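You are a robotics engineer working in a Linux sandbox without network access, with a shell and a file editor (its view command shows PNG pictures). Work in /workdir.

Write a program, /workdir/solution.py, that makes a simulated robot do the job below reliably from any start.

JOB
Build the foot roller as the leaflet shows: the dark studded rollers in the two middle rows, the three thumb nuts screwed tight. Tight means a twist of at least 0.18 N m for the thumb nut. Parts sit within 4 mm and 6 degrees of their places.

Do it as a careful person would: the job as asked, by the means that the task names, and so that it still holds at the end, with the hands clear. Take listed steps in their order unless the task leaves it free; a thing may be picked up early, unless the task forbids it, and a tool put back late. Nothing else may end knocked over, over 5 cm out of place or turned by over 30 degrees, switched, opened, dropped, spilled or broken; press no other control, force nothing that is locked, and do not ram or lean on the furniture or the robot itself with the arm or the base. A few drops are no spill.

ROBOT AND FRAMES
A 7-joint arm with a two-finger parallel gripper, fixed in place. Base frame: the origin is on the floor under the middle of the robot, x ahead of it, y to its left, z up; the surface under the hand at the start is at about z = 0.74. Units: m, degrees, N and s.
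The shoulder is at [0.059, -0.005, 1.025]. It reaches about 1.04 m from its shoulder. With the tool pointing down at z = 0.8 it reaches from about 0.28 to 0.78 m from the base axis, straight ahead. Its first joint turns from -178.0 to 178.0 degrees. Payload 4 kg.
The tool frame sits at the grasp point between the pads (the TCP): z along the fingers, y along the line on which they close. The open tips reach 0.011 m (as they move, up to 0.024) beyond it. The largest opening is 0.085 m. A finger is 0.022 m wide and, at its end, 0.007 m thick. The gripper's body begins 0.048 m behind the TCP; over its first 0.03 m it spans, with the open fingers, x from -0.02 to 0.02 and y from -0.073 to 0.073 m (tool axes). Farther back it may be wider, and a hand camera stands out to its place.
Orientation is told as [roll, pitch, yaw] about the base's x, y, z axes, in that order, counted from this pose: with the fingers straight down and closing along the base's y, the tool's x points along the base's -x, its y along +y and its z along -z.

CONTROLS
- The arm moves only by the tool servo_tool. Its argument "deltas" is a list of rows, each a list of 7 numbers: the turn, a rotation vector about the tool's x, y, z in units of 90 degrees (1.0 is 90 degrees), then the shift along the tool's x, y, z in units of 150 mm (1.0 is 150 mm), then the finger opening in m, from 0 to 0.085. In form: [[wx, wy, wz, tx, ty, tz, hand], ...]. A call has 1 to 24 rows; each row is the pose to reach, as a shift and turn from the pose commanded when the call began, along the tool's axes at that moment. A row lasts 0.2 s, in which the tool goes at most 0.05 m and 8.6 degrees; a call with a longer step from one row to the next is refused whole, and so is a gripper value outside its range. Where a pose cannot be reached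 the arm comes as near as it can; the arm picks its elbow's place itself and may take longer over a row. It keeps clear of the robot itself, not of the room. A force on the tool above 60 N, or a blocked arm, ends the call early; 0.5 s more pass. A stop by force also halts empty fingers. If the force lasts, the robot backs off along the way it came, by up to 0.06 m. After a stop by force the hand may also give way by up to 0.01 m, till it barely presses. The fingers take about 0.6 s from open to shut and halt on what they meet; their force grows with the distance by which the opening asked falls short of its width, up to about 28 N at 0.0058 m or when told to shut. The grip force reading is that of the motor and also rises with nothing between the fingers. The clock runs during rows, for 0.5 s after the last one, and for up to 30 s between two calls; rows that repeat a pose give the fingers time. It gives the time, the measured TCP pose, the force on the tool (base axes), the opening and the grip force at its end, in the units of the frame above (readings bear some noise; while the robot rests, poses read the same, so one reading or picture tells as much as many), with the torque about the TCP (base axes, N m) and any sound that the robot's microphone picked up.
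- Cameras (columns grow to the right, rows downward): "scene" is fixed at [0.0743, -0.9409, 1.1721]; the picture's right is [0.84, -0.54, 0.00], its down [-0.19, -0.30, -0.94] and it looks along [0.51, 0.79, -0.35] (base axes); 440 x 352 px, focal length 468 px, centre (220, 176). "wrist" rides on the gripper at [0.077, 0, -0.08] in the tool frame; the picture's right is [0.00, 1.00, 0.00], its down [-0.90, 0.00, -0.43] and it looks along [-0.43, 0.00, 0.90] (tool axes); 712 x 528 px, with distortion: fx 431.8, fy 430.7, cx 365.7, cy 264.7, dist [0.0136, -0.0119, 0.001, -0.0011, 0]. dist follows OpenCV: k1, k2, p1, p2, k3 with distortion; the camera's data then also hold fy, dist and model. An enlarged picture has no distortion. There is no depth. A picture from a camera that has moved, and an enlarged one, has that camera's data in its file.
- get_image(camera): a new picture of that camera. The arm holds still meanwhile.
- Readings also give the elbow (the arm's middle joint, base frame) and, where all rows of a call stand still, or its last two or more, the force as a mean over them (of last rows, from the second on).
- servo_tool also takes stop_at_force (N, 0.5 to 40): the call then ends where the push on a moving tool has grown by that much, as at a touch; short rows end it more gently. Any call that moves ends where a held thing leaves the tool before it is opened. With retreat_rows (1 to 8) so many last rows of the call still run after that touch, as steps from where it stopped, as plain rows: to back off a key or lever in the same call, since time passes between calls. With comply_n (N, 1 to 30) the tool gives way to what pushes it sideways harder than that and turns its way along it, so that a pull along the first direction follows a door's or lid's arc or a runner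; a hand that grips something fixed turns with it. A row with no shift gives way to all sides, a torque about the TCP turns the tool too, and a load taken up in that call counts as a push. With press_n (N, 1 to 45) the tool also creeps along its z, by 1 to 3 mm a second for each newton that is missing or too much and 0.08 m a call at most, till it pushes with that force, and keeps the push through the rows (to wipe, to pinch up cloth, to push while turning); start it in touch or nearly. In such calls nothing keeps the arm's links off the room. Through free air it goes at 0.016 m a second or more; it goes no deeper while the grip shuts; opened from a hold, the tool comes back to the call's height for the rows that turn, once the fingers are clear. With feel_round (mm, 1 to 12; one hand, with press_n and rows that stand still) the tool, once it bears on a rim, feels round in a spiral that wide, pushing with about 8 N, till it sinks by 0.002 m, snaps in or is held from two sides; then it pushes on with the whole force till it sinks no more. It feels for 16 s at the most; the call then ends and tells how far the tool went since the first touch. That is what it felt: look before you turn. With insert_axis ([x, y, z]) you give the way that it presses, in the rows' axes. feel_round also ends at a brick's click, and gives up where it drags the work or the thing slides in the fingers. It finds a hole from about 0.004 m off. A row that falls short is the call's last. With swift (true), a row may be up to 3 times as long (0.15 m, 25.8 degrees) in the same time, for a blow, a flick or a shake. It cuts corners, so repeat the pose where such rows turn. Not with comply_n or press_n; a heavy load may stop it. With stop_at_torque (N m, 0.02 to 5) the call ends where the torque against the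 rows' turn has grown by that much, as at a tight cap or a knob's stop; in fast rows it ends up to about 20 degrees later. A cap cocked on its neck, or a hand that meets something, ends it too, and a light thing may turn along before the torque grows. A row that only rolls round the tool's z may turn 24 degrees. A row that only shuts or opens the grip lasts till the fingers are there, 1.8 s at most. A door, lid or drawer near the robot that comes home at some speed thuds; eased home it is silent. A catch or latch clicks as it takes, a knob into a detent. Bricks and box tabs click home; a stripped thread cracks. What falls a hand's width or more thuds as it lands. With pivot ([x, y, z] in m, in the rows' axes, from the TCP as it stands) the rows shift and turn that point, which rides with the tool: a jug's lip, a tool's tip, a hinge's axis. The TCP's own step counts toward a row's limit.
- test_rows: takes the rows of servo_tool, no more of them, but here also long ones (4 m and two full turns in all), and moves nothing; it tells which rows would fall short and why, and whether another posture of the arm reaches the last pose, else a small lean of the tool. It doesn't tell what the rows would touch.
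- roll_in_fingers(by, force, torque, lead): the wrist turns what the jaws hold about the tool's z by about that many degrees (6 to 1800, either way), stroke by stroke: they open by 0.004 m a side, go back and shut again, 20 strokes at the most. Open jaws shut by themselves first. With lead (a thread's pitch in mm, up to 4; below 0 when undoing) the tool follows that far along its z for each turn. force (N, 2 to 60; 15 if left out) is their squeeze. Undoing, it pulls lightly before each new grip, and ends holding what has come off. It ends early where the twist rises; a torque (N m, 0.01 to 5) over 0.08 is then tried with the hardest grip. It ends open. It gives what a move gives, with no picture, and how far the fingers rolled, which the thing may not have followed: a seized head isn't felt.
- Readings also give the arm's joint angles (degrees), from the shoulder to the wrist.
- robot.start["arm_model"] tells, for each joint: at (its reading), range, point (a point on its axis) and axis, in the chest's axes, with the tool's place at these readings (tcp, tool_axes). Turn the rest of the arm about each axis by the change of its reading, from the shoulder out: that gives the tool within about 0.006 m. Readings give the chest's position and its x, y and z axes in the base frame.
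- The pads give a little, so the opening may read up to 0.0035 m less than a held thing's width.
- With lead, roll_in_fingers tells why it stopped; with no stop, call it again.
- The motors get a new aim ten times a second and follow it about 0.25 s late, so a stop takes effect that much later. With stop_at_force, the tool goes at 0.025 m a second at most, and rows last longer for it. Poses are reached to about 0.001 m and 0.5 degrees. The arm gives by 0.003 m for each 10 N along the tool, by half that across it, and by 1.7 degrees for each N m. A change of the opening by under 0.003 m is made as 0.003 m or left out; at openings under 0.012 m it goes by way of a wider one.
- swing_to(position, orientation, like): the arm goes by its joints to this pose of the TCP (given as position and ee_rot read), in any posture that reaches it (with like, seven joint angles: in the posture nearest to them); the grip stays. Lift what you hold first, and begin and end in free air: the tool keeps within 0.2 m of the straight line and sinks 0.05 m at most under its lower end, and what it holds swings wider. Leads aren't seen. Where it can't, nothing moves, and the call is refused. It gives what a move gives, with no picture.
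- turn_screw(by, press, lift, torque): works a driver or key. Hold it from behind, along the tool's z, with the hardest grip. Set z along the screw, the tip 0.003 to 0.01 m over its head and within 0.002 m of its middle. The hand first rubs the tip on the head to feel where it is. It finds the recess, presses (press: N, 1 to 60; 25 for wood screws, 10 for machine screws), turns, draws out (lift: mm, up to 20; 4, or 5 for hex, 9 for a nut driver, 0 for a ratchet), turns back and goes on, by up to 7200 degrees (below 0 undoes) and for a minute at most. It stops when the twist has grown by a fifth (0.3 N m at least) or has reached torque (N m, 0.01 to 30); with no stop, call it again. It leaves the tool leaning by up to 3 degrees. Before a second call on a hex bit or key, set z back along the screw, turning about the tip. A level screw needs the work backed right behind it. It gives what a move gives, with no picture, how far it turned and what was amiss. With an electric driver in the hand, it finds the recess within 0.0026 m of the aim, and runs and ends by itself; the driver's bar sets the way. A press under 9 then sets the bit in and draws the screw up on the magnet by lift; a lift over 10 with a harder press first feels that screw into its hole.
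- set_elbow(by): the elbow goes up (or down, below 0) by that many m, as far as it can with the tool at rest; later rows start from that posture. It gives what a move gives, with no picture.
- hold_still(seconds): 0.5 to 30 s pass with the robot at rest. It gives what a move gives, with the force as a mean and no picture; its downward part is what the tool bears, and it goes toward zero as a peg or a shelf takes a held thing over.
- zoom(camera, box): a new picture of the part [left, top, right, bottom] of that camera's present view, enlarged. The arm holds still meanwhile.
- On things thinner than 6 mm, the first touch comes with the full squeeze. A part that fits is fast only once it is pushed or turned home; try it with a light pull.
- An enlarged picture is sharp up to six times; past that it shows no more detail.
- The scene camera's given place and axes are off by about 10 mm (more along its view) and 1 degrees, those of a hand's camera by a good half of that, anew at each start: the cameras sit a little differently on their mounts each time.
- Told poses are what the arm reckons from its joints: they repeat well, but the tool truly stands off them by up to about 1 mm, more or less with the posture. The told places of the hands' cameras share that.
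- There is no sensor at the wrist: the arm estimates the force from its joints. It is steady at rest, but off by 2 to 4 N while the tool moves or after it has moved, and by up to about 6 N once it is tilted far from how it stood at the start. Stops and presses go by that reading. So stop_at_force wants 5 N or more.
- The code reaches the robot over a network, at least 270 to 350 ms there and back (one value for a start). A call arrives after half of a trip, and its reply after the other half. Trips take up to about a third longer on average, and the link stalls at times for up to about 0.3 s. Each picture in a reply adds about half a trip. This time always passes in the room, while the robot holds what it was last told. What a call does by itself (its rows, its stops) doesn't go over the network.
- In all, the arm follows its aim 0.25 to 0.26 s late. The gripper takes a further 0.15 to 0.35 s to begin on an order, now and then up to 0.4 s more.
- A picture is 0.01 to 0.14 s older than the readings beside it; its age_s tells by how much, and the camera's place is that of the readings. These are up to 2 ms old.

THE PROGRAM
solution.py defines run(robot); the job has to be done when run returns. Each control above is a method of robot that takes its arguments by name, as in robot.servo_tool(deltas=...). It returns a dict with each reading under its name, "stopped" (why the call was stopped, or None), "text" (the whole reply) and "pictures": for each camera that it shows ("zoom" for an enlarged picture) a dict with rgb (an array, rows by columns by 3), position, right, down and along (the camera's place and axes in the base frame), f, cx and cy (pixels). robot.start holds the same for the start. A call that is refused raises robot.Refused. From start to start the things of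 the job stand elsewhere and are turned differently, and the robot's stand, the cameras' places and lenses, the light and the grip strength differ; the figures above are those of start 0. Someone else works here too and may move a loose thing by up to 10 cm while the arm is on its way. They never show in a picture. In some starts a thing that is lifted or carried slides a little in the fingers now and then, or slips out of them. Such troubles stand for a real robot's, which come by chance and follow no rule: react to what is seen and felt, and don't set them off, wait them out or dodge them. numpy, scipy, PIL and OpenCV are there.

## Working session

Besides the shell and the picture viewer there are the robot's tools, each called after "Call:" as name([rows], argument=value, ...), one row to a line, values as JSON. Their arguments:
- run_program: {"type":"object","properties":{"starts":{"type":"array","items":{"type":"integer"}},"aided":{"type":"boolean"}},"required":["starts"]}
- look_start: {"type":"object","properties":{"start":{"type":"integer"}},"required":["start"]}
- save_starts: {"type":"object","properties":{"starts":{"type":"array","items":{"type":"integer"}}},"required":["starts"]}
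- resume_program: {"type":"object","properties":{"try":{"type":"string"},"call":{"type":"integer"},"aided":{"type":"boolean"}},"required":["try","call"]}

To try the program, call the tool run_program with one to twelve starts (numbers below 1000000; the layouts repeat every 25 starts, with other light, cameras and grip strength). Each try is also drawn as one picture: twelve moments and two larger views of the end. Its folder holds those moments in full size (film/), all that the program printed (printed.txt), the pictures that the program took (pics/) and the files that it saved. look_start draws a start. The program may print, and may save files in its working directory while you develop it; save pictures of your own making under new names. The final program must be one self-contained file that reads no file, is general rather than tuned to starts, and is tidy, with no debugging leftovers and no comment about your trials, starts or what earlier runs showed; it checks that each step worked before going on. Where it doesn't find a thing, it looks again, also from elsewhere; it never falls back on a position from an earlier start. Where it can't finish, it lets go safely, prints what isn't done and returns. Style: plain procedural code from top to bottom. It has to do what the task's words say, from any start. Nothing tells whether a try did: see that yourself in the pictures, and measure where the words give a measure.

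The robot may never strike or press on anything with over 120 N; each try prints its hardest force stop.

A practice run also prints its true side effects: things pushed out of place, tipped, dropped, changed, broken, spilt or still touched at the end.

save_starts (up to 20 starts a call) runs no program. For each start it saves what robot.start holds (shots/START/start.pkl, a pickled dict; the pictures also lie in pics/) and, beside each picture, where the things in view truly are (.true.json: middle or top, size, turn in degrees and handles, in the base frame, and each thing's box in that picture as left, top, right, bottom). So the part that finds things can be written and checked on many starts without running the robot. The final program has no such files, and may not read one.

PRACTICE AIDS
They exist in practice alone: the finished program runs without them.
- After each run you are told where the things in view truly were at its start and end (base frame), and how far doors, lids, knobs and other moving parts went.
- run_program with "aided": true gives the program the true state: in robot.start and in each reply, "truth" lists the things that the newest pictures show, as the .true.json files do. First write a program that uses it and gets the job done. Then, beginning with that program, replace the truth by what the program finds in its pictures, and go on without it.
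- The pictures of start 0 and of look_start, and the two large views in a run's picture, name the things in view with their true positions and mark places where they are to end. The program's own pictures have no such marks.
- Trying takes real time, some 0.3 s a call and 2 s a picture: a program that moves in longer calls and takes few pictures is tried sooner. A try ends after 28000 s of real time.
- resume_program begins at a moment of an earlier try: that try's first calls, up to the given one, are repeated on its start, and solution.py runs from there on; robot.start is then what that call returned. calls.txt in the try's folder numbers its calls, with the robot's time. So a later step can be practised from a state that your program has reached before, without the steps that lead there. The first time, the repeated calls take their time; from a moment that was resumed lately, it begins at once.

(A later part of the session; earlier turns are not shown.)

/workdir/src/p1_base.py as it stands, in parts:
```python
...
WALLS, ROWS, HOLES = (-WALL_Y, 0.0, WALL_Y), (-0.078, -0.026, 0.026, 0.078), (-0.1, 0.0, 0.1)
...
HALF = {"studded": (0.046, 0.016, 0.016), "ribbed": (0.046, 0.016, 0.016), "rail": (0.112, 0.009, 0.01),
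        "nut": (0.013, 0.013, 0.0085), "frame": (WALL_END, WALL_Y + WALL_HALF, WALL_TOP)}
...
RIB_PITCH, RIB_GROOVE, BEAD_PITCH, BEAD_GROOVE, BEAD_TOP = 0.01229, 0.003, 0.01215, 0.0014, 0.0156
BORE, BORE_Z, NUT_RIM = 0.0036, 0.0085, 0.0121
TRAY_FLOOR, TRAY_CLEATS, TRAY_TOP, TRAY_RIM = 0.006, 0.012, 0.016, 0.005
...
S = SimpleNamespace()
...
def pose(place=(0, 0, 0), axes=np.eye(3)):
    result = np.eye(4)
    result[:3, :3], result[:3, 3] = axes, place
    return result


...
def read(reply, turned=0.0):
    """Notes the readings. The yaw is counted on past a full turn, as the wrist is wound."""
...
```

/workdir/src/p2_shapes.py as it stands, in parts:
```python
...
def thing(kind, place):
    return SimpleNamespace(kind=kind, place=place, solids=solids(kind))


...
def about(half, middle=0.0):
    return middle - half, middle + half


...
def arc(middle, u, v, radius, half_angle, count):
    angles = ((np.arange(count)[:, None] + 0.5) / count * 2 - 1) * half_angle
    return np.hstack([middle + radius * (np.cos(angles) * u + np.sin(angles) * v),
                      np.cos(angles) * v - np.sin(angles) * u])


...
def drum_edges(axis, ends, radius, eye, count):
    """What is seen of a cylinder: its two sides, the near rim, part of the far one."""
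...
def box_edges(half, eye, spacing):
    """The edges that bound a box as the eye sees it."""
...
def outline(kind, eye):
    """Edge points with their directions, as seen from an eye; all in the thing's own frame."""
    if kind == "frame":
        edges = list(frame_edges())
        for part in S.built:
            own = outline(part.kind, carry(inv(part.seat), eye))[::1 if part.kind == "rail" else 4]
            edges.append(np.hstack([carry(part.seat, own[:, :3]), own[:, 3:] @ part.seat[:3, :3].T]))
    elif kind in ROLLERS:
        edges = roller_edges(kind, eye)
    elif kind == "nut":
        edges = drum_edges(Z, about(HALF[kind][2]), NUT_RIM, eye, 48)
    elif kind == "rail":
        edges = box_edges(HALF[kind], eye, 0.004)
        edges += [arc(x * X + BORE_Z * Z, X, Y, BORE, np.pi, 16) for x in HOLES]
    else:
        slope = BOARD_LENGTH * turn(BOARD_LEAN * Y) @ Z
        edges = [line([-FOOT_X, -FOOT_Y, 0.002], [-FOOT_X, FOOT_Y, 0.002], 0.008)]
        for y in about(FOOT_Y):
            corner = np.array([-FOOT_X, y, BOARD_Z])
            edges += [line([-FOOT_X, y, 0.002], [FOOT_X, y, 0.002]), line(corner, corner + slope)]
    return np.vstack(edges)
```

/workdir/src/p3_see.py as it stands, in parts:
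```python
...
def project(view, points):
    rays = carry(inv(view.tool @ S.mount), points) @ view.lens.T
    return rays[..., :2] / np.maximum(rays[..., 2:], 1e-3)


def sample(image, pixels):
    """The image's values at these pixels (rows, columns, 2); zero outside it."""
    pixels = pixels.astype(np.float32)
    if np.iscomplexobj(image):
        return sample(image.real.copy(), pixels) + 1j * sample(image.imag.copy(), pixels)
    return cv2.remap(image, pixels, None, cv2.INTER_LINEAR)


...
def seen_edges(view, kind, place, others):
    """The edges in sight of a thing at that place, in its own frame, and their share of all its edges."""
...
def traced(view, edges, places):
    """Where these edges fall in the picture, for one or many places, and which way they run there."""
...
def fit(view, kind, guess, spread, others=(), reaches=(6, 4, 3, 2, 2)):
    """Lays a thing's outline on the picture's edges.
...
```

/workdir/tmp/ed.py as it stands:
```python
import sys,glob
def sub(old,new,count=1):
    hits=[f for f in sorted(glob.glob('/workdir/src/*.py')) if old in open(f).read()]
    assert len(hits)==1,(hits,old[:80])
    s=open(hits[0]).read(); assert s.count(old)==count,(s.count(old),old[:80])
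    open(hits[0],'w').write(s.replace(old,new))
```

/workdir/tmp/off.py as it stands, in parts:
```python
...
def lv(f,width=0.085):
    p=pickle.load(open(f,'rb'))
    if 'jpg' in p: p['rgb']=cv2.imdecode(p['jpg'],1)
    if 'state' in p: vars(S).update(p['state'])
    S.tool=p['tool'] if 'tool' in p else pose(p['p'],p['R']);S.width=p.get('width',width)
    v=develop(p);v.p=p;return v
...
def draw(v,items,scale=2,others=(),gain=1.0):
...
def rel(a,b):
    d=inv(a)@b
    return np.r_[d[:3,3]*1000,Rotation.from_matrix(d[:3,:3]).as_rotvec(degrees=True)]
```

```bash
cd /workdir && sed -n 3,200p runs/012_start8/log.txt | grep -v STOP | cut -c1-165 | awk 'NR<8 || NR>28' | head -90
```

```text
[ 38    80]  --- studded [-26.   59.5  33. ]
[ 43   108]      see_again True v12 [677.7 127.6 762.4] err [1.7 1.6 0.4] (tilt 0) tool [676.8 126.3 810.3] y-90 l0 j[  2.  58. -23.  60.  21.  66.  66.] 
[ 57   130]      see_held True v13 slid [-0.1 -0.3 -0.1 -0.  -0.5 -0.1] m 0.54/0.54 err [2.2 1.5 0.8] (tilt 1) 
[ 57   130]      see_frame True v13 [ 0.3  1.  -0.2 -0.1 -0.1 -0.1] m 0.71/0.71 err [1.9 0.7 0.3] (tilt 0) 
[ 63   141]    insert True [615.6 -40.  792.5] y-90 l0 j[-16.  51. -22.  80.  22.  53.  78.] off [-0.3 -0.1  0.8] 
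[ 67   146]      see_frame True v14 [ 0.   0.1  0.2 -0.   0.   0.1] m 0.71/0.71 err [1.9 0.8 0.4] (tilt 0) 
[ 67   146]    sits_right True [ 0.2 -0.3  0.  -1.3  2.5 -0.1] m 0.46 err [ 1.8  2.3 -0.2] (tilt 0) 
[160   294]  --- ribbed [-78.   59.5  33. ]
[165   302]      see_again True v24 [615.3 127.7 762.3] err [1.3 1.7 0.3] (tilt 0) tool [616.4 128.  810.1] y-90 l0 j[  2.  51. -21.  76.  20.  56.  63.] 
[181   326]      see_held True v25 slid [ 0.  -0.3  0.1 -0.  -0.  -0. ] m 0.56/0.56 err [1.8 1.3 1.1] (tilt 1) 
[181   326]      see_frame True v25 [-0.4  0.2  1.2  0.2  0.  -0.1] m 0.59/0.59 err [1.4 0.7 1.1] (tilt 0) 
[187   337]    insert True [563.2 -39.5 791.3] y-90 l0 j[-18.  46. -22.  93.  22.  46.  77.] off [ 0.3 -0.1 -0. ] 
[191   342]      see_frame True v26 [ 0.3  0.3 -0.3 -0.   0.   0.1] m 0.61/0.61 err [1.7 1.  0.8] (tilt 0) 
[191   342]    sits_right True [-0.2 -0.1  0.1 -0.1  0.3  0.2] m 0.62 err [1.6 1.3 0.4] (tilt 0) 
[191   342]  --- ribbed [78.  59.5 33. ]
[196   350]      see_again True v27 [739.3 255.1 762.4] err [1.3 1.1 0.4] (tilt 0) tool [740.3 253.6 812.4] y-90 l15 j[  8.  72. -27.  31.  11.  75.  71.] 
[212   375]      see_held True v28 slid [ 0.2 -0.3  0.3  0.   0.4  0. ] m 0.55/0.55 err [1.2 1.3 0.7] (tilt 1) 
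[212   375]      see_frame True v28 [ 0.2 -0.6 -0.2 -0.1 -0.1 -0.1] m 0.66/0.66 err [1.9 0.3 0.6] (tilt 0) 
[218   386]    insert True [719.8 -44.5 793.6] y-90 l16 j[-21.  67. -30.  47.  12.  71.  94.] off [-0.7 -0.4  1.1] 
[222   391]      see_frame True v29 [ 0.  -0.1 -0.   0.   0.   0. ] m 0.67/0.67 err [1.9 0.3 0.6] (tilt 0) 
[222   391]    sits_right True [-0.4 -0.6  0.7 -0.5  0.2  0. ] m 0.68 err [0.9 1.8 0.2] (tilt 0) 
[222   391]  --- ribbed [-78.  -59.5  33. ]
[227   400]      see_again True v30 [553.  256.4 762.3] err [1.  2.4 0.3] (tilt 0) tool [553.7 255.6 809.6] y-90 l0 j[ 16.  49. -21.  80.  19.  54.  49.] 
[243   425]      see_held True v31 slid [-0.3 -0.4  0.2  0.   0.1  0. ] m 0.60/0.60 err [1.6 1.8 1.2] (tilt 1) 
[243   425]      see_frame True v31 [-0.4  0.6  0.1 -0.1  0.   0. ] m 0.52/0.52 err [1.5 0.9 0.7] (tilt 0) 
[249   436]    insert True [ 562.9 -157.8  791.2] y-90 l1 j[-29.  48. -20.  88.  21.  48.  91.] off [-0.2  0.2  0.6] 
[253   441]      see_frame True v32 [ 0.1  0.1 -0.1  0.1  0.  -0. ] m 0.53/0.53 err [1.6 0.9 0.6] (tilt 0) 
[253   441]    sits_right True [-0.3  0.2  0.4  0.1  0.3 -0.3] m 0.63 err [1.6 1.4 0.1] (tilt 0) 
[253   441]  --- ribbed [ 78.  -59.5  33. ]
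[258   450]      see_again True v33 [615.2 256.  762.5] err [1.2 2.  0.5] (tilt 0) tool [615.  255.8 811.1] y-89 l0 j[ 15.  55. -20.  66.  18.  62.  55.] 
[267   467]      see_held True v34 slid [ 0.1 -0.3 -0.3 -0.  -0.1  0. ] m 0.57/0.58 err [2.1 1.1 0.8] (tilt 0) 
[267   467]      see_frame True v34 [ 0.4 -0.2 -0.3  0.  -0.   0. ] m 0.55/0.55 err [2.  0.8 0.3] (tilt 0) 
[273   478]    insert True [ 719.9 -158.3  792. ] y-90 l1 j[-20.  66. -19.  45.  19.  71.  95.] off [ 0.  -0.4  1. ] 
[277   483]      see_frame True v35 [-0.1 -0.1 -0.1 -0.   0.   0. ] m 0.56/0.56 err [1.9 0.7 0.2] (tilt 0) 
[277   483]    sits_right True [-0.3 -0.4  0.4 -1.1  0.4  0. ] m 0.62 err [ 1.   1.3 -0.2] (tilt 0) 
[277   483]  --- rail [  0. 119.  49.]
[283   495]      see_again True v36 [ 647.1 -300.6  762.8] err [ 2.1 -0.6  0.8] (tilt 0) tool [ 643.1 -301.3  813.3] y-180 l20 j[-37.  50.  -9.  79.  -6.  35.  37.] 
[299   520]      see_held True v37 slid [-0.  -0.2 -0.1  0.   0.3  0.2] m 0.78/0.78 err [1.6 1.  1. ] (tilt 0) 
[299   520]      see_frame True v37 [ 0.5 -0.6  0.8  0.  -0.   0.3] m 0.53/0.52 err [2.4 0.1 1. ] (tilt 0) 
[305   532]    insert True [637.4  19.7 811.3] y180 l20 j[  4.  40.   3. 101.  -3.  19.  -0.] off [0.1 0.3 0.2] 
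[309   536]      see_frame True v38 [-0.  -0.3 -0.4  0.   0.1 -0.2] m 0.43/0.42 err [ 2.4 -0.3  0.6] (tilt 0) 
[309   536]    sits_right True [-0.5  0.5  1.1 -0.1  0.2  0. ] m 0.76 err [ 2.1 -0.3  0.1] (tilt 0) 
[309   536]  --- rail [ 0.  0. 49.]
[314   545]      see_again True v39 [ 646.8 -352.5  762.4] err [ 1.8 -0.5  0.4] (tilt 0) tool [ 641.4 -352.7  813.5] y180 l20 j[-42.  53. -11.  72.  -5.  40.  40.] 
[330   570]      see_held True v40 slid [-0.3 -0.2 -0.1  0.   0.1  0.1] m 0.72/0.73 err [2.1 0.3 0. ] (tilt 0) 
[330   570]      see_frame True v40 [-0.1  0.5  0.2 -0.  -0.   0. ] m 0.48/0.48 err [2.3 0.3 0.8] (tilt 0) 
[335   580]    insert True [638.8 -99.4 811.1] y-180 l20 j[-15.  42.  -4.  98.  -3.  21.  15.] off [0.5 0.1 0.1] 
[339   585]      see_frame True v41 [-0.  -0.2 -0.   0.1  0.1 -0. ] m 0.40/0.40 err [2.3 0.1 0.7] (tilt 0) 
[339   585]    sits_right True [-0.5  0.1  1.4  0.1 -0.7  0. ] m 0.76 err [1.4 0.  0.2] (tilt 0) 
[339   585]  --- rail [   0. -119.   49.]
[344   593]      see_again True v42 [ 646.6 -404.8  762.8] err [ 1.6 -0.8  0.8] (tilt 0) tool [ 640.9 -404.6  813.5] y-180 l20 j[-46.  57. -11.  62.  -5.  46.  43.] 
[360   618]      see_held True v43 slid [ 0.4 -0.3 -0.1  0.   0.1 -0. ] m 0.69/0.69 err [ 2.4 -0.3  0.6] (tilt 0) 
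[360   618]      see_frame True v43 [-0.   0.5 -0.5 -0.1 -0.  -0.1] m 0.47/0.47 err [2.3 0.5 0.2] (tilt 0) 
[363   625]    insert True [ 638.  -218.7  811.2] y-180 l20 j[-31.  45. -10.  90.  -4.  27.  29.] off [ 0.4 -0.4  1.1] 
[367   630]      see_frame True v44 [ 0.   0.  -0.3  0.  -0.1 -0. ] m 0.38/0.38 err [ 2.3  0.6 -0.1] (tilt 0) 
[367   630]    sits_right True [-0.7 -0.5  2.5  0.1 -0.2  0.4] m 0.77 err [ 2.4  0.6 -0.7] (tilt 0) 
[367   630]  --- nut [  0.  119.   67.5]
[373   641]      see_again True v45 [ 388.  -241.3  748. ] err [ 2.  -0.3  0. ] (tilt 0) tool [ 388.7 -240.8  798.5] y174 l0 j[-37.  34.  -2. 113.   2.  32.  29.] 
[389   667]      see_held True v46 slid [-4.8 -0.6 -5.8  0.   1.3 -0. ] m 0.39/0.60 err [-2.7  0.1 -5.8] (tilt 1) 
[389   667]      see_frame True v46 [ 0.3 -0.6  0.4 -0.1 -0.  -0. ] m 0.50/0.50 err [ 2.6 -0.   0.3] (tilt 0) 
[392   671]      see_held True v47 slid [-0.  -0.1  0.   0.   0.1 -0. ] m 0.58/0.58 err [-3.3  0.  -6.4] (tilt 1) 
[392   671]      see_frame True v47 [ 0.1 -0.2  0.1 -0.  -0.  -0. ] m 0.53/0.53 err [ 2.7 -0.2  0.5] (tilt 0) 
[398   681]    insert True [647.5  19.4 836.5] y174 l2 j[ 1. 48. -1. 74.  2. 57. -9.] off [ 0.6  0.3 -1.4] 
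[403   688]      see_frame True v48 [ 0.2  0.   0.1 -0.   0.1  0. ] m 0.51/0.51 err [ 2.9 -0.1  0.6] (tilt 0) 
[412   723]      roll: the grip shut on nothing 190.0 [0.643, 0.0195, 0.833] [0.03, 0.09, 0.23] 0.0 
[413   724]    tighten False  
[413   724]  build_in False  cpu6
[443   778]  survey True nut[ 727.1 -490.7  754.5]0.77 nut[ 761.  -574.9  748.5]0.65 nut[643.2  -9.5 773. ]0.43 
[443   778]  --- nut [  0.  119.   67.5]
[448   814]      see_again True v56 [642.6 -10.6 778.6] err [ 2.6 -0.6 -5.4] (tilt 114) tool [634.2   3.1 827.4] y-180 l43 j[-11.  40. -16. 122. -21. -27.  25.] 
[451   849]      see_again True v57 [643.4 -10.6 783.4] err [ 3.4 -0.6 -0.6] (tilt 114) tool [641.1   3.  837.4] y-180 l8 j[ 13.  44.  21.  84. -18.  47.  13.] 
[457   891]    pick False w 0.0364 [643.9   7.  840.8] y-180 l6 cpu541
[457   891]  build_in False  cpu541
[487   945]  survey True nut[ 726.3 -490.8  754.5]0.77 nut[634.2 -15.1 814.2]0.72 nut[ 760.2 -575.2  748.5]0.63 
[487   945]  --- nut [  0.  119.   67.5]
[492   955]      see_again True v65 [646.  -15.1 792.8] err [ 6.  -0.1  6.8] (tilt 141) tool [631.2 -16.5 863.9] y180 l7 j[ 1. 40.  6. 83. -7. 50.  7.] 
[495   990]      see_again True v66 [639.4 -13.6 762.4] err [ -0.6   1.4 -23.6] (tilt 141) tool [649.9 -14.  848.8] y114 l5 j[ 13.  51.  26.  67. -16.  67. -55.] 
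[495   990]      plan_grasp None None cpu216
[495   990]    pick False w 0.0356 [649.9 -14.  848.8] y114 l5 cpu247
[495   990]  build_in False  cpu247
[525  1077]  survey True nut[ 727.9 -489.7  754.5]0.76 nut[ 760.9 -574.4  748.4]0.59 nut[638.2  -8.3 793.2]0.54 
[525  1077]  --- nut [  0.  119.   67.5]
[530  1093]      see_again False v74 [638.2  -8.3 793.2] err [-1.8  6.7  7.2] (tilt 141) tool [638.1   7.5 842.4] y180 l4 j[ 7. 47.  7. 73. -2. 60. -1.] 
[530  1093]    pick False w 0.0604 [638.1   7.5 842.4] y180 l4 cpu8
[530  1093]  build_in False  cpu8
[560  1146]  survey True nut[ 726.8 -491.   754.4]0.77 nut[ 760.6 -575.2  748.5]0.67 nut[635.2 -24.7 818.9]0.56 
[560  1146]  --- nut [  0.  119.   67.5]
[565  1157]      see_again True v82 [650.  -15.1 798. ] err [10.  -0.1 12. ] (tilt 141) tool [635.1 -22.1 869. ] y-180 l3 j[ 3. 44.  7. 74. -2. 61.  3.] 
[568  1165]      see_again True v83 [639.9 -19.7 763.3] err [ -0.1  -4.7 -22.7] (tilt 141) tool [652.4 -15.5 848.8] y-108 l4 j[ -9.  52. -13.  64.   9.  68.  68.] 
[568  1165]      plan_grasp None None cpu220
```

```bash
cd /workdir && cat > tmp/t8.py <<'E'
exec(open('/workdir/tmp/off.py').read())
ims=[]
for i in (45,46,48):
    v=lv(f'runs/012_start8/v{i:03d}.pkl')
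    t=min([t for t in v.p['truth'] if 'nut' in t['name']],key=lambda t:norm(np.array(t['centre'])-v.tool[:3,3]));print(t)
    g=pose(np.array(t['centre'])+[.002,0,.0003])
    if i==46: g=v.tool@S.held.place
    L=thing('nut',g)
    c=(project(v,g[:3,3])*4).astype(int)
    im=draw(v,[L],scale=4,gain=1.1)
    ims+= [cv2.copyMakeBorder(im,400,400,400,400,0)[c[1]+150:c[1]+650,c[0]+150:c[0]+650]]
cv2.imwrite('tmp/a.png',np.hstack(ims))
E
python tmp/t8.py
```

```text
{'name': 'thumb nut', 'centre': [0.386, -0.241, 0.748], 'size': [0.026, 0.026, 0.017], 'yaw': 74.0, 'tilt': 0, 'foot_top_z': [0.74, 0.757]}
{'name': 'thumb nut', 'centre': [0.64, 0.02, 0.837], 'size': [0.026, 0.026, 0.017], 'yaw': 73.0, 'tilt': 1, 'foot_top_z': [0.829, 0.846]}
{'name': 'thumb nut', 'centre': [0.651, 0.014, 0.811], 'size': [0.026, 0.026, 0.017], 'yaw': 79.0, 'tilt': 47, 'foot_top_z': [0.794, 0.829]}
```

View /workdir/tmp/a.png

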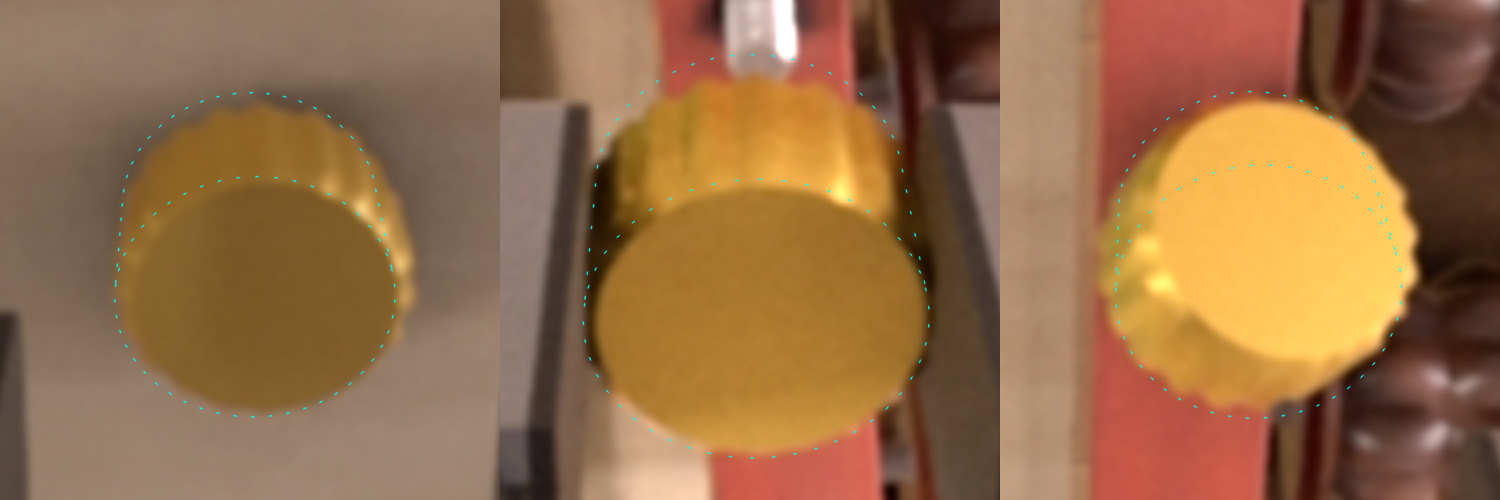

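```bash
cd /workdir && cat > tmp/t9.py <<'E'
exec(open('/workdir/tmp/off.py').read())
P=dict(top=.0115,R=.0126,lo=-.004,hi=.007)
_o=outline
def outline(kind,eye):
    if kind!='nut': return _o(kind,eye)
    e=drum_edges(Z,(P['lo'],P['hi']),P['R'],eye,48)
    return np.vstack([arc(.0085*Z,X,Y,P['top'],np.pi,64),e[0]]+e[2:])
data=[]
for i,z in ((45,.7488),(46,None),(47,None)):
    v=lv(f'runs/012_start8/v{i:03d}.pkl')
    if i==46: H=S.held.place.copy()
    if z: g=pose([.388,-.2413,z])
    else: g=v.tool@H
    data.append((v,g,S.mount))
    print(g[:3,3]*1000)
def score(show=False):
    tot=0
    for v,g,S.mount in data:
        L=fit(v,'nut',g,(0.002,0.002,0.00005,.3,.3,.01),reaches=(4,2,2));tot+=L.match
        if show:
            F=fit(v,'nut',L.place,(0.003,0.003,0.004,3,3,.01))
            print(round(L.match,2),rel(g,L.place)[:3],rel(L.place,F.place),round(F.match,2))
    return tot/len(data)
best=score()
for step in (.001,.0004,.0002,.0001,.00005):
    for n in P:
        for sg in (1,-1):
            while True:
                old=P[n];P[n]=old+sg*step;s=score()
                if s>best+2e-4: best=s
                else: P[n]=old;break
print(round(best,3),{n:round(x*1000,2) for n,x in P.items()});score(True)
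ims=[]
for v,g,S.mount in data[:2]:
    L=fit(v,'nut',g,(0.002,0.002,0.00005,.3,.3,.01));c=(project(v,g[:3,3])*4).astype(int)
    ims+= [draw(v,[L],scale=4,gain=1.3)[c[1]-220:c[1]+220,c[0]-220:c[0]+220]]
cv2.imwrite('tmp/a.png',np.hstack(ims))
E
time python tmp/t9.py
```

```text
[ 388.  -241.3  748.8]
[642.22  20.12 836.92]
[647.39  19.22 842.53]
0.704 {'top': 11.45, 'R': 12.85, 'lo': -3.7, 'hi': 8.0}
0.74 [ 0.1 -0.6  0. ] [ 0.04  0.01  0.06  0.19 -0.03  0.  ] 0.74
0.7 [-0.01 -0.33  0.01] [ 0.76  0.02  1.04 -0.01 -0.11 -0.  ] 0.69
0.68 [-0.02 -0.31  0.01] [0.61 0.04 0.89 0.24 0.13 0.  ] 0.67
real	0m1.882s
user	0m1.900s
sys	0m0.172s
```

View /workdir/tmp/a.png

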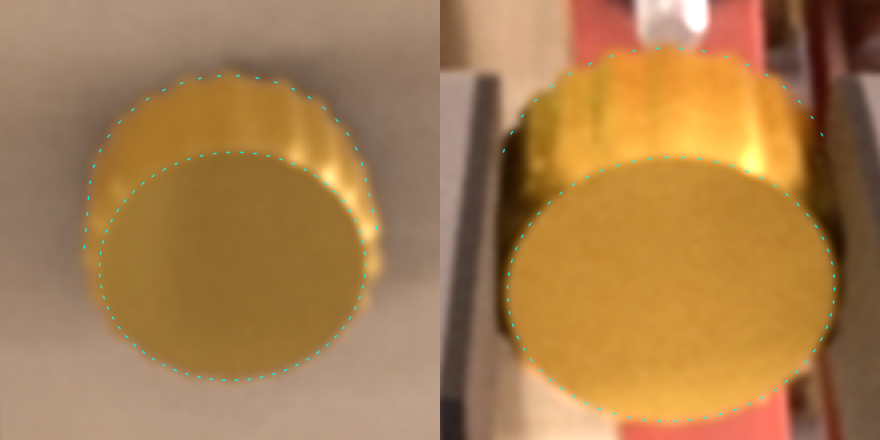

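```bash
cd /workdir && python - <<'E'
exec(open('/workdir/tmp/ed.py').read())
sub("BORE, BORE_Z, NUT_RIM = 0.0036, 0.0085, 0.0121","BORE, BORE_Z = 0.0036, 0.0085\nNUT_FACE, KNURL, KNURL_Z = 0.0115, 0.0128, (-0.0037, 0.007)")
sub("""        edges = drum_edges(Z, about(HALF[kind][2]), NUT_RIM, eye, 48)
""","""        edges = drum_edges(Z, KNURL_Z, KNURL, eye, 48)
        edges[1] = arc(HALF[kind][2] * Z, X, Y, NUT_FACE, np.pi, 64)
""")
E
cat > tmp/t8.py <<'E'
exec(open('/workdir/tmp/off.py').read())
ims=[]
for i in (44,46):
    v=lv(f'runs/012_start8/v{i:03d}.pkl')
    scr=[thing(S.held.kind, v.tool @ S.held.place)] if S.held else []
    im=draw(v,[],scale=1.4)
    e,_=seen_edges(v,'frame',S.frame.place,scr)
    px,w=traced(v,e,S.frame.place[None]);g=(sample(v.grain,px)*(w[...,0]-1j*w[...,1])**2).real[0]
    for p,a in zip(px[0],g): cv2.circle(im,tuple(np.rint((p+.5)*1.4-.5).astype(int)),1,(0,255,0) if a>.3 else (255,0,255),-1)
    ims.append(im)
cv2.imwrite('tmp/a.png',np.hstack(ims))
E
python tmp/t8.py
```

```text
(no output)
```

View /workdir/tmp/a.png

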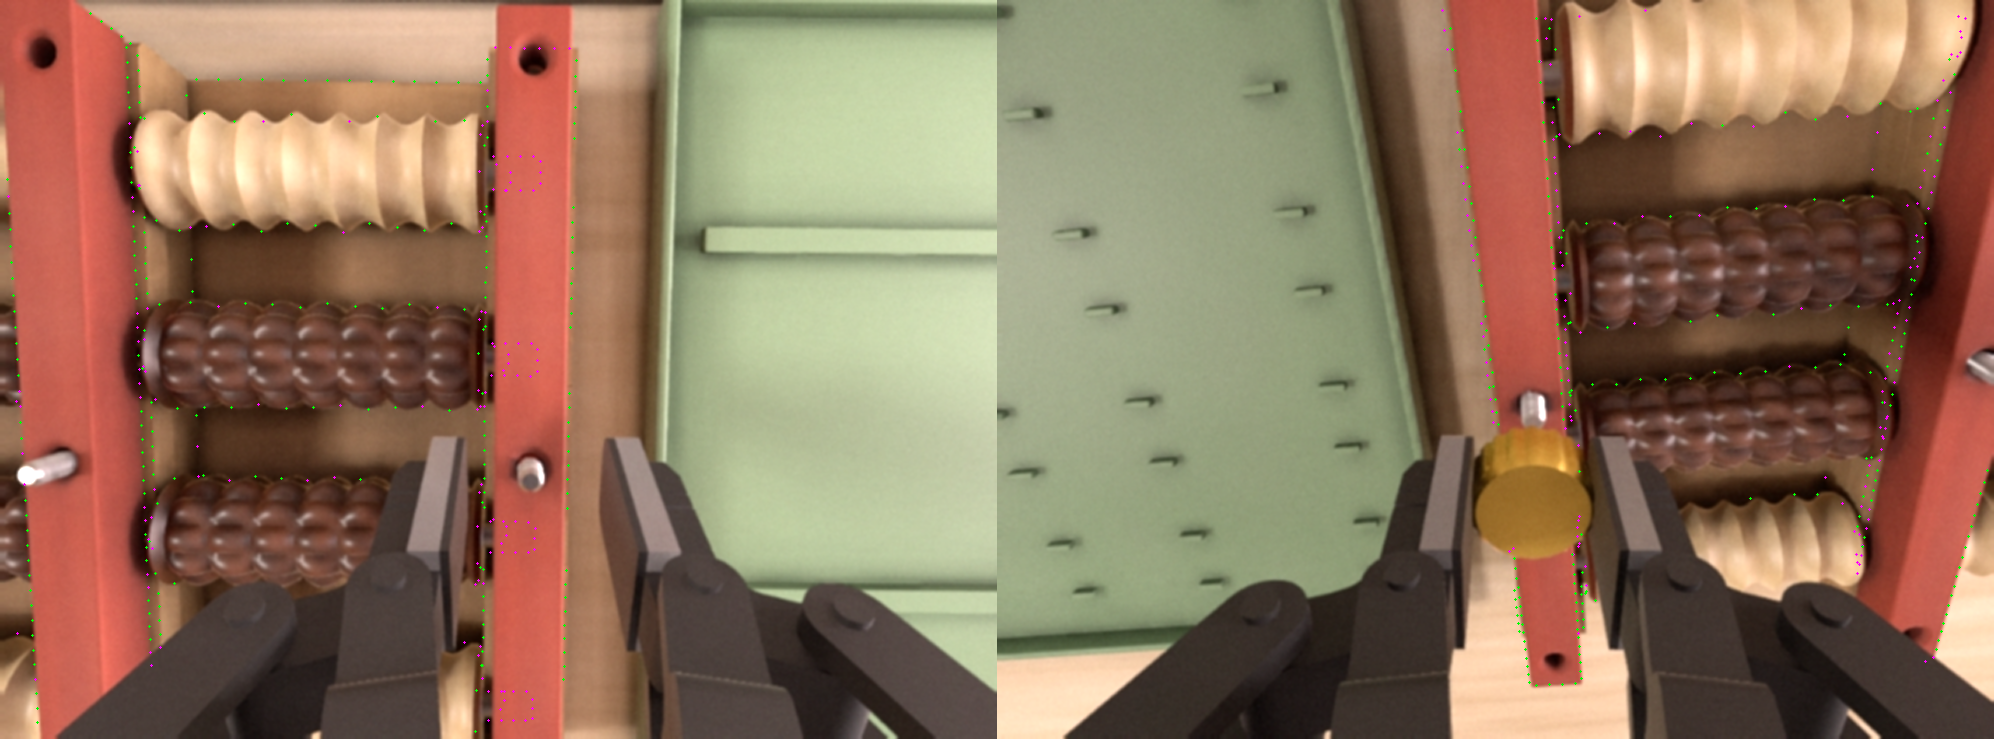

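```bash
cd /workdir && cat > tmp/t9.py <<'E'
exec(open('/workdir/tmp/off.py').read())
P=dict(hx=.112,hy=.009,hz=.01,b=.0036,bz=.0085)
_o=outline
def outline(kind,eye):
    if kind!='rail': return _o(kind,eye)
    return np.vstack(box_edges((P['hx'],P['hy'],P['hz']),eye,.004)+[arc(x * X + P['bz'] * Z, X, Y, P['b'], np.pi, 16) for x in HOLES])
data=[]
for i in range(36,45):
    v=lv(f'runs/012_start8/v{i:03d}.pkl')
    t=min([t for t in v.p['truth'] if 'rail' in t['name']],key=lambda t:norm(np.array(t['centre'])-v.tool[:3,3]))
    g=pose(np.array(t['centre'])+[.002,0,.0003])
    if S.held: g=v.tool@S.held.place
    data.append((v,g,S.mount))
def score(show=False):
    tot=0
    for v,g,S.mount in data:
        L=fit(v,'rail',g,(0.002,0.002,0.0001,.3,.3,1),reaches=(4,2,2));tot+=L.match
        if show:
            F=fit(v,'rail',L.place,(0.003,0.003,0.003,2,2,2))
            print(round(L.match,2),rel(g,L.place)[:3],rel(L.place,F.place),round(F.match,2))
    return tot/len(data)
best=score(True)
for step in (.001,.0004,.0002,.0001,.00005):
    for n in P:
        for sg in (1,-1):
            while True:
                old=P[n];P[n]=old+sg*step;s=score()
                if s>best+2e-4: best=s
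                else: P[n]=old;break
print(round(best,3),{n:round(x*1000,2) for n,x in P.items()});score(True)
E
time python tmp/t9.py
```

```text
0.86 [ 0.13 -0.6   0.02] [ 0.01  0.    0.91 -0.08  0.47 -0.  ] 0.86
0.78 [-0.09 -0.25 -0.01] [ 0.09 -0.01 -0.29  0.04  0.07  0.02] 0.79
0.73 [-0.32  0.21  0.01] [-0.24  0.05  1.13  0.01  0.33 -0.01] 0.73
0.86 [-0.21 -0.57  0.01] [ 0.01  0.05  0.38  0.24  0.23 -0.01] 0.86
0.72 [-0.36 -0.2  -0.01] [-0.05 -0.04 -0.58 -0.05 -0.37  0.02] 0.73
0.72 [-0.11  0.05  0.  ] [ 0.07  0.01  0.72 -0.15  0.61 -0.03] 0.73
0.83 [-0.38 -0.76  0.02] [-0.01 -0.01  0.98 -0.17  0.55 -0.01] 0.83
0.67 [ 0.25 -0.21 -0.01] [ 0.19 -0.16 -0.37 -0.19  0.07  0.11] 0.71
0.71 [ 0.46 -0.    0.01] [-0.77  0.08  1.93  0.04  0.08  0.01] 0.76
0.775 {'hx': 110.8, 'hy': 8.95, 'hz': 10.7, 'b': 3.6, 'bz': 7.9}
0.86 [ 0.2  -0.59  0.03] [-0.06  0.02  1.23 -0.04  0.44 -0.01] 0.86
0.79 [-0.02 -0.21 -0.  ] [-0.03 -0.02 -0.27 -0.03 -0.23  0.02] 0.79
0.72 [-0.03  0.24  0.01] [-0.43  0.03  1.31 -0.07  0.19 -0.01] 0.73
0.86 [-0.13 -0.56  0.02] [-0.08  0.09  0.66  0.46  0.15 -0.  ] 0.86
0.76 [-0.32 -0.2   0.  ] [-0.07 -0.01 -0.03 -0.09 -0.18 -0.  ] 0.76
0.74 [0.   0.06 0.01] [-0.09  0.01  0.69 -0.13  0.24 -0.  ] 0.73
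0.83 [-0.29 -0.75  0.03] [-0.13  0.    1.15 -0.13  0.33 -0.  ] 0.83
0.71 [ 0.43 -0.31  0.  ] [-0.02 -0.04 -0.35 -0.19 -0.29 -0.  ] 0.71
0.72 [0.71 0.02 0.02] [-1.    0.04  2.13 -0.18 -0.18  0.01] 0.76
real	0m5.069s
user	0m5.127s
sys	0m0.158s
```

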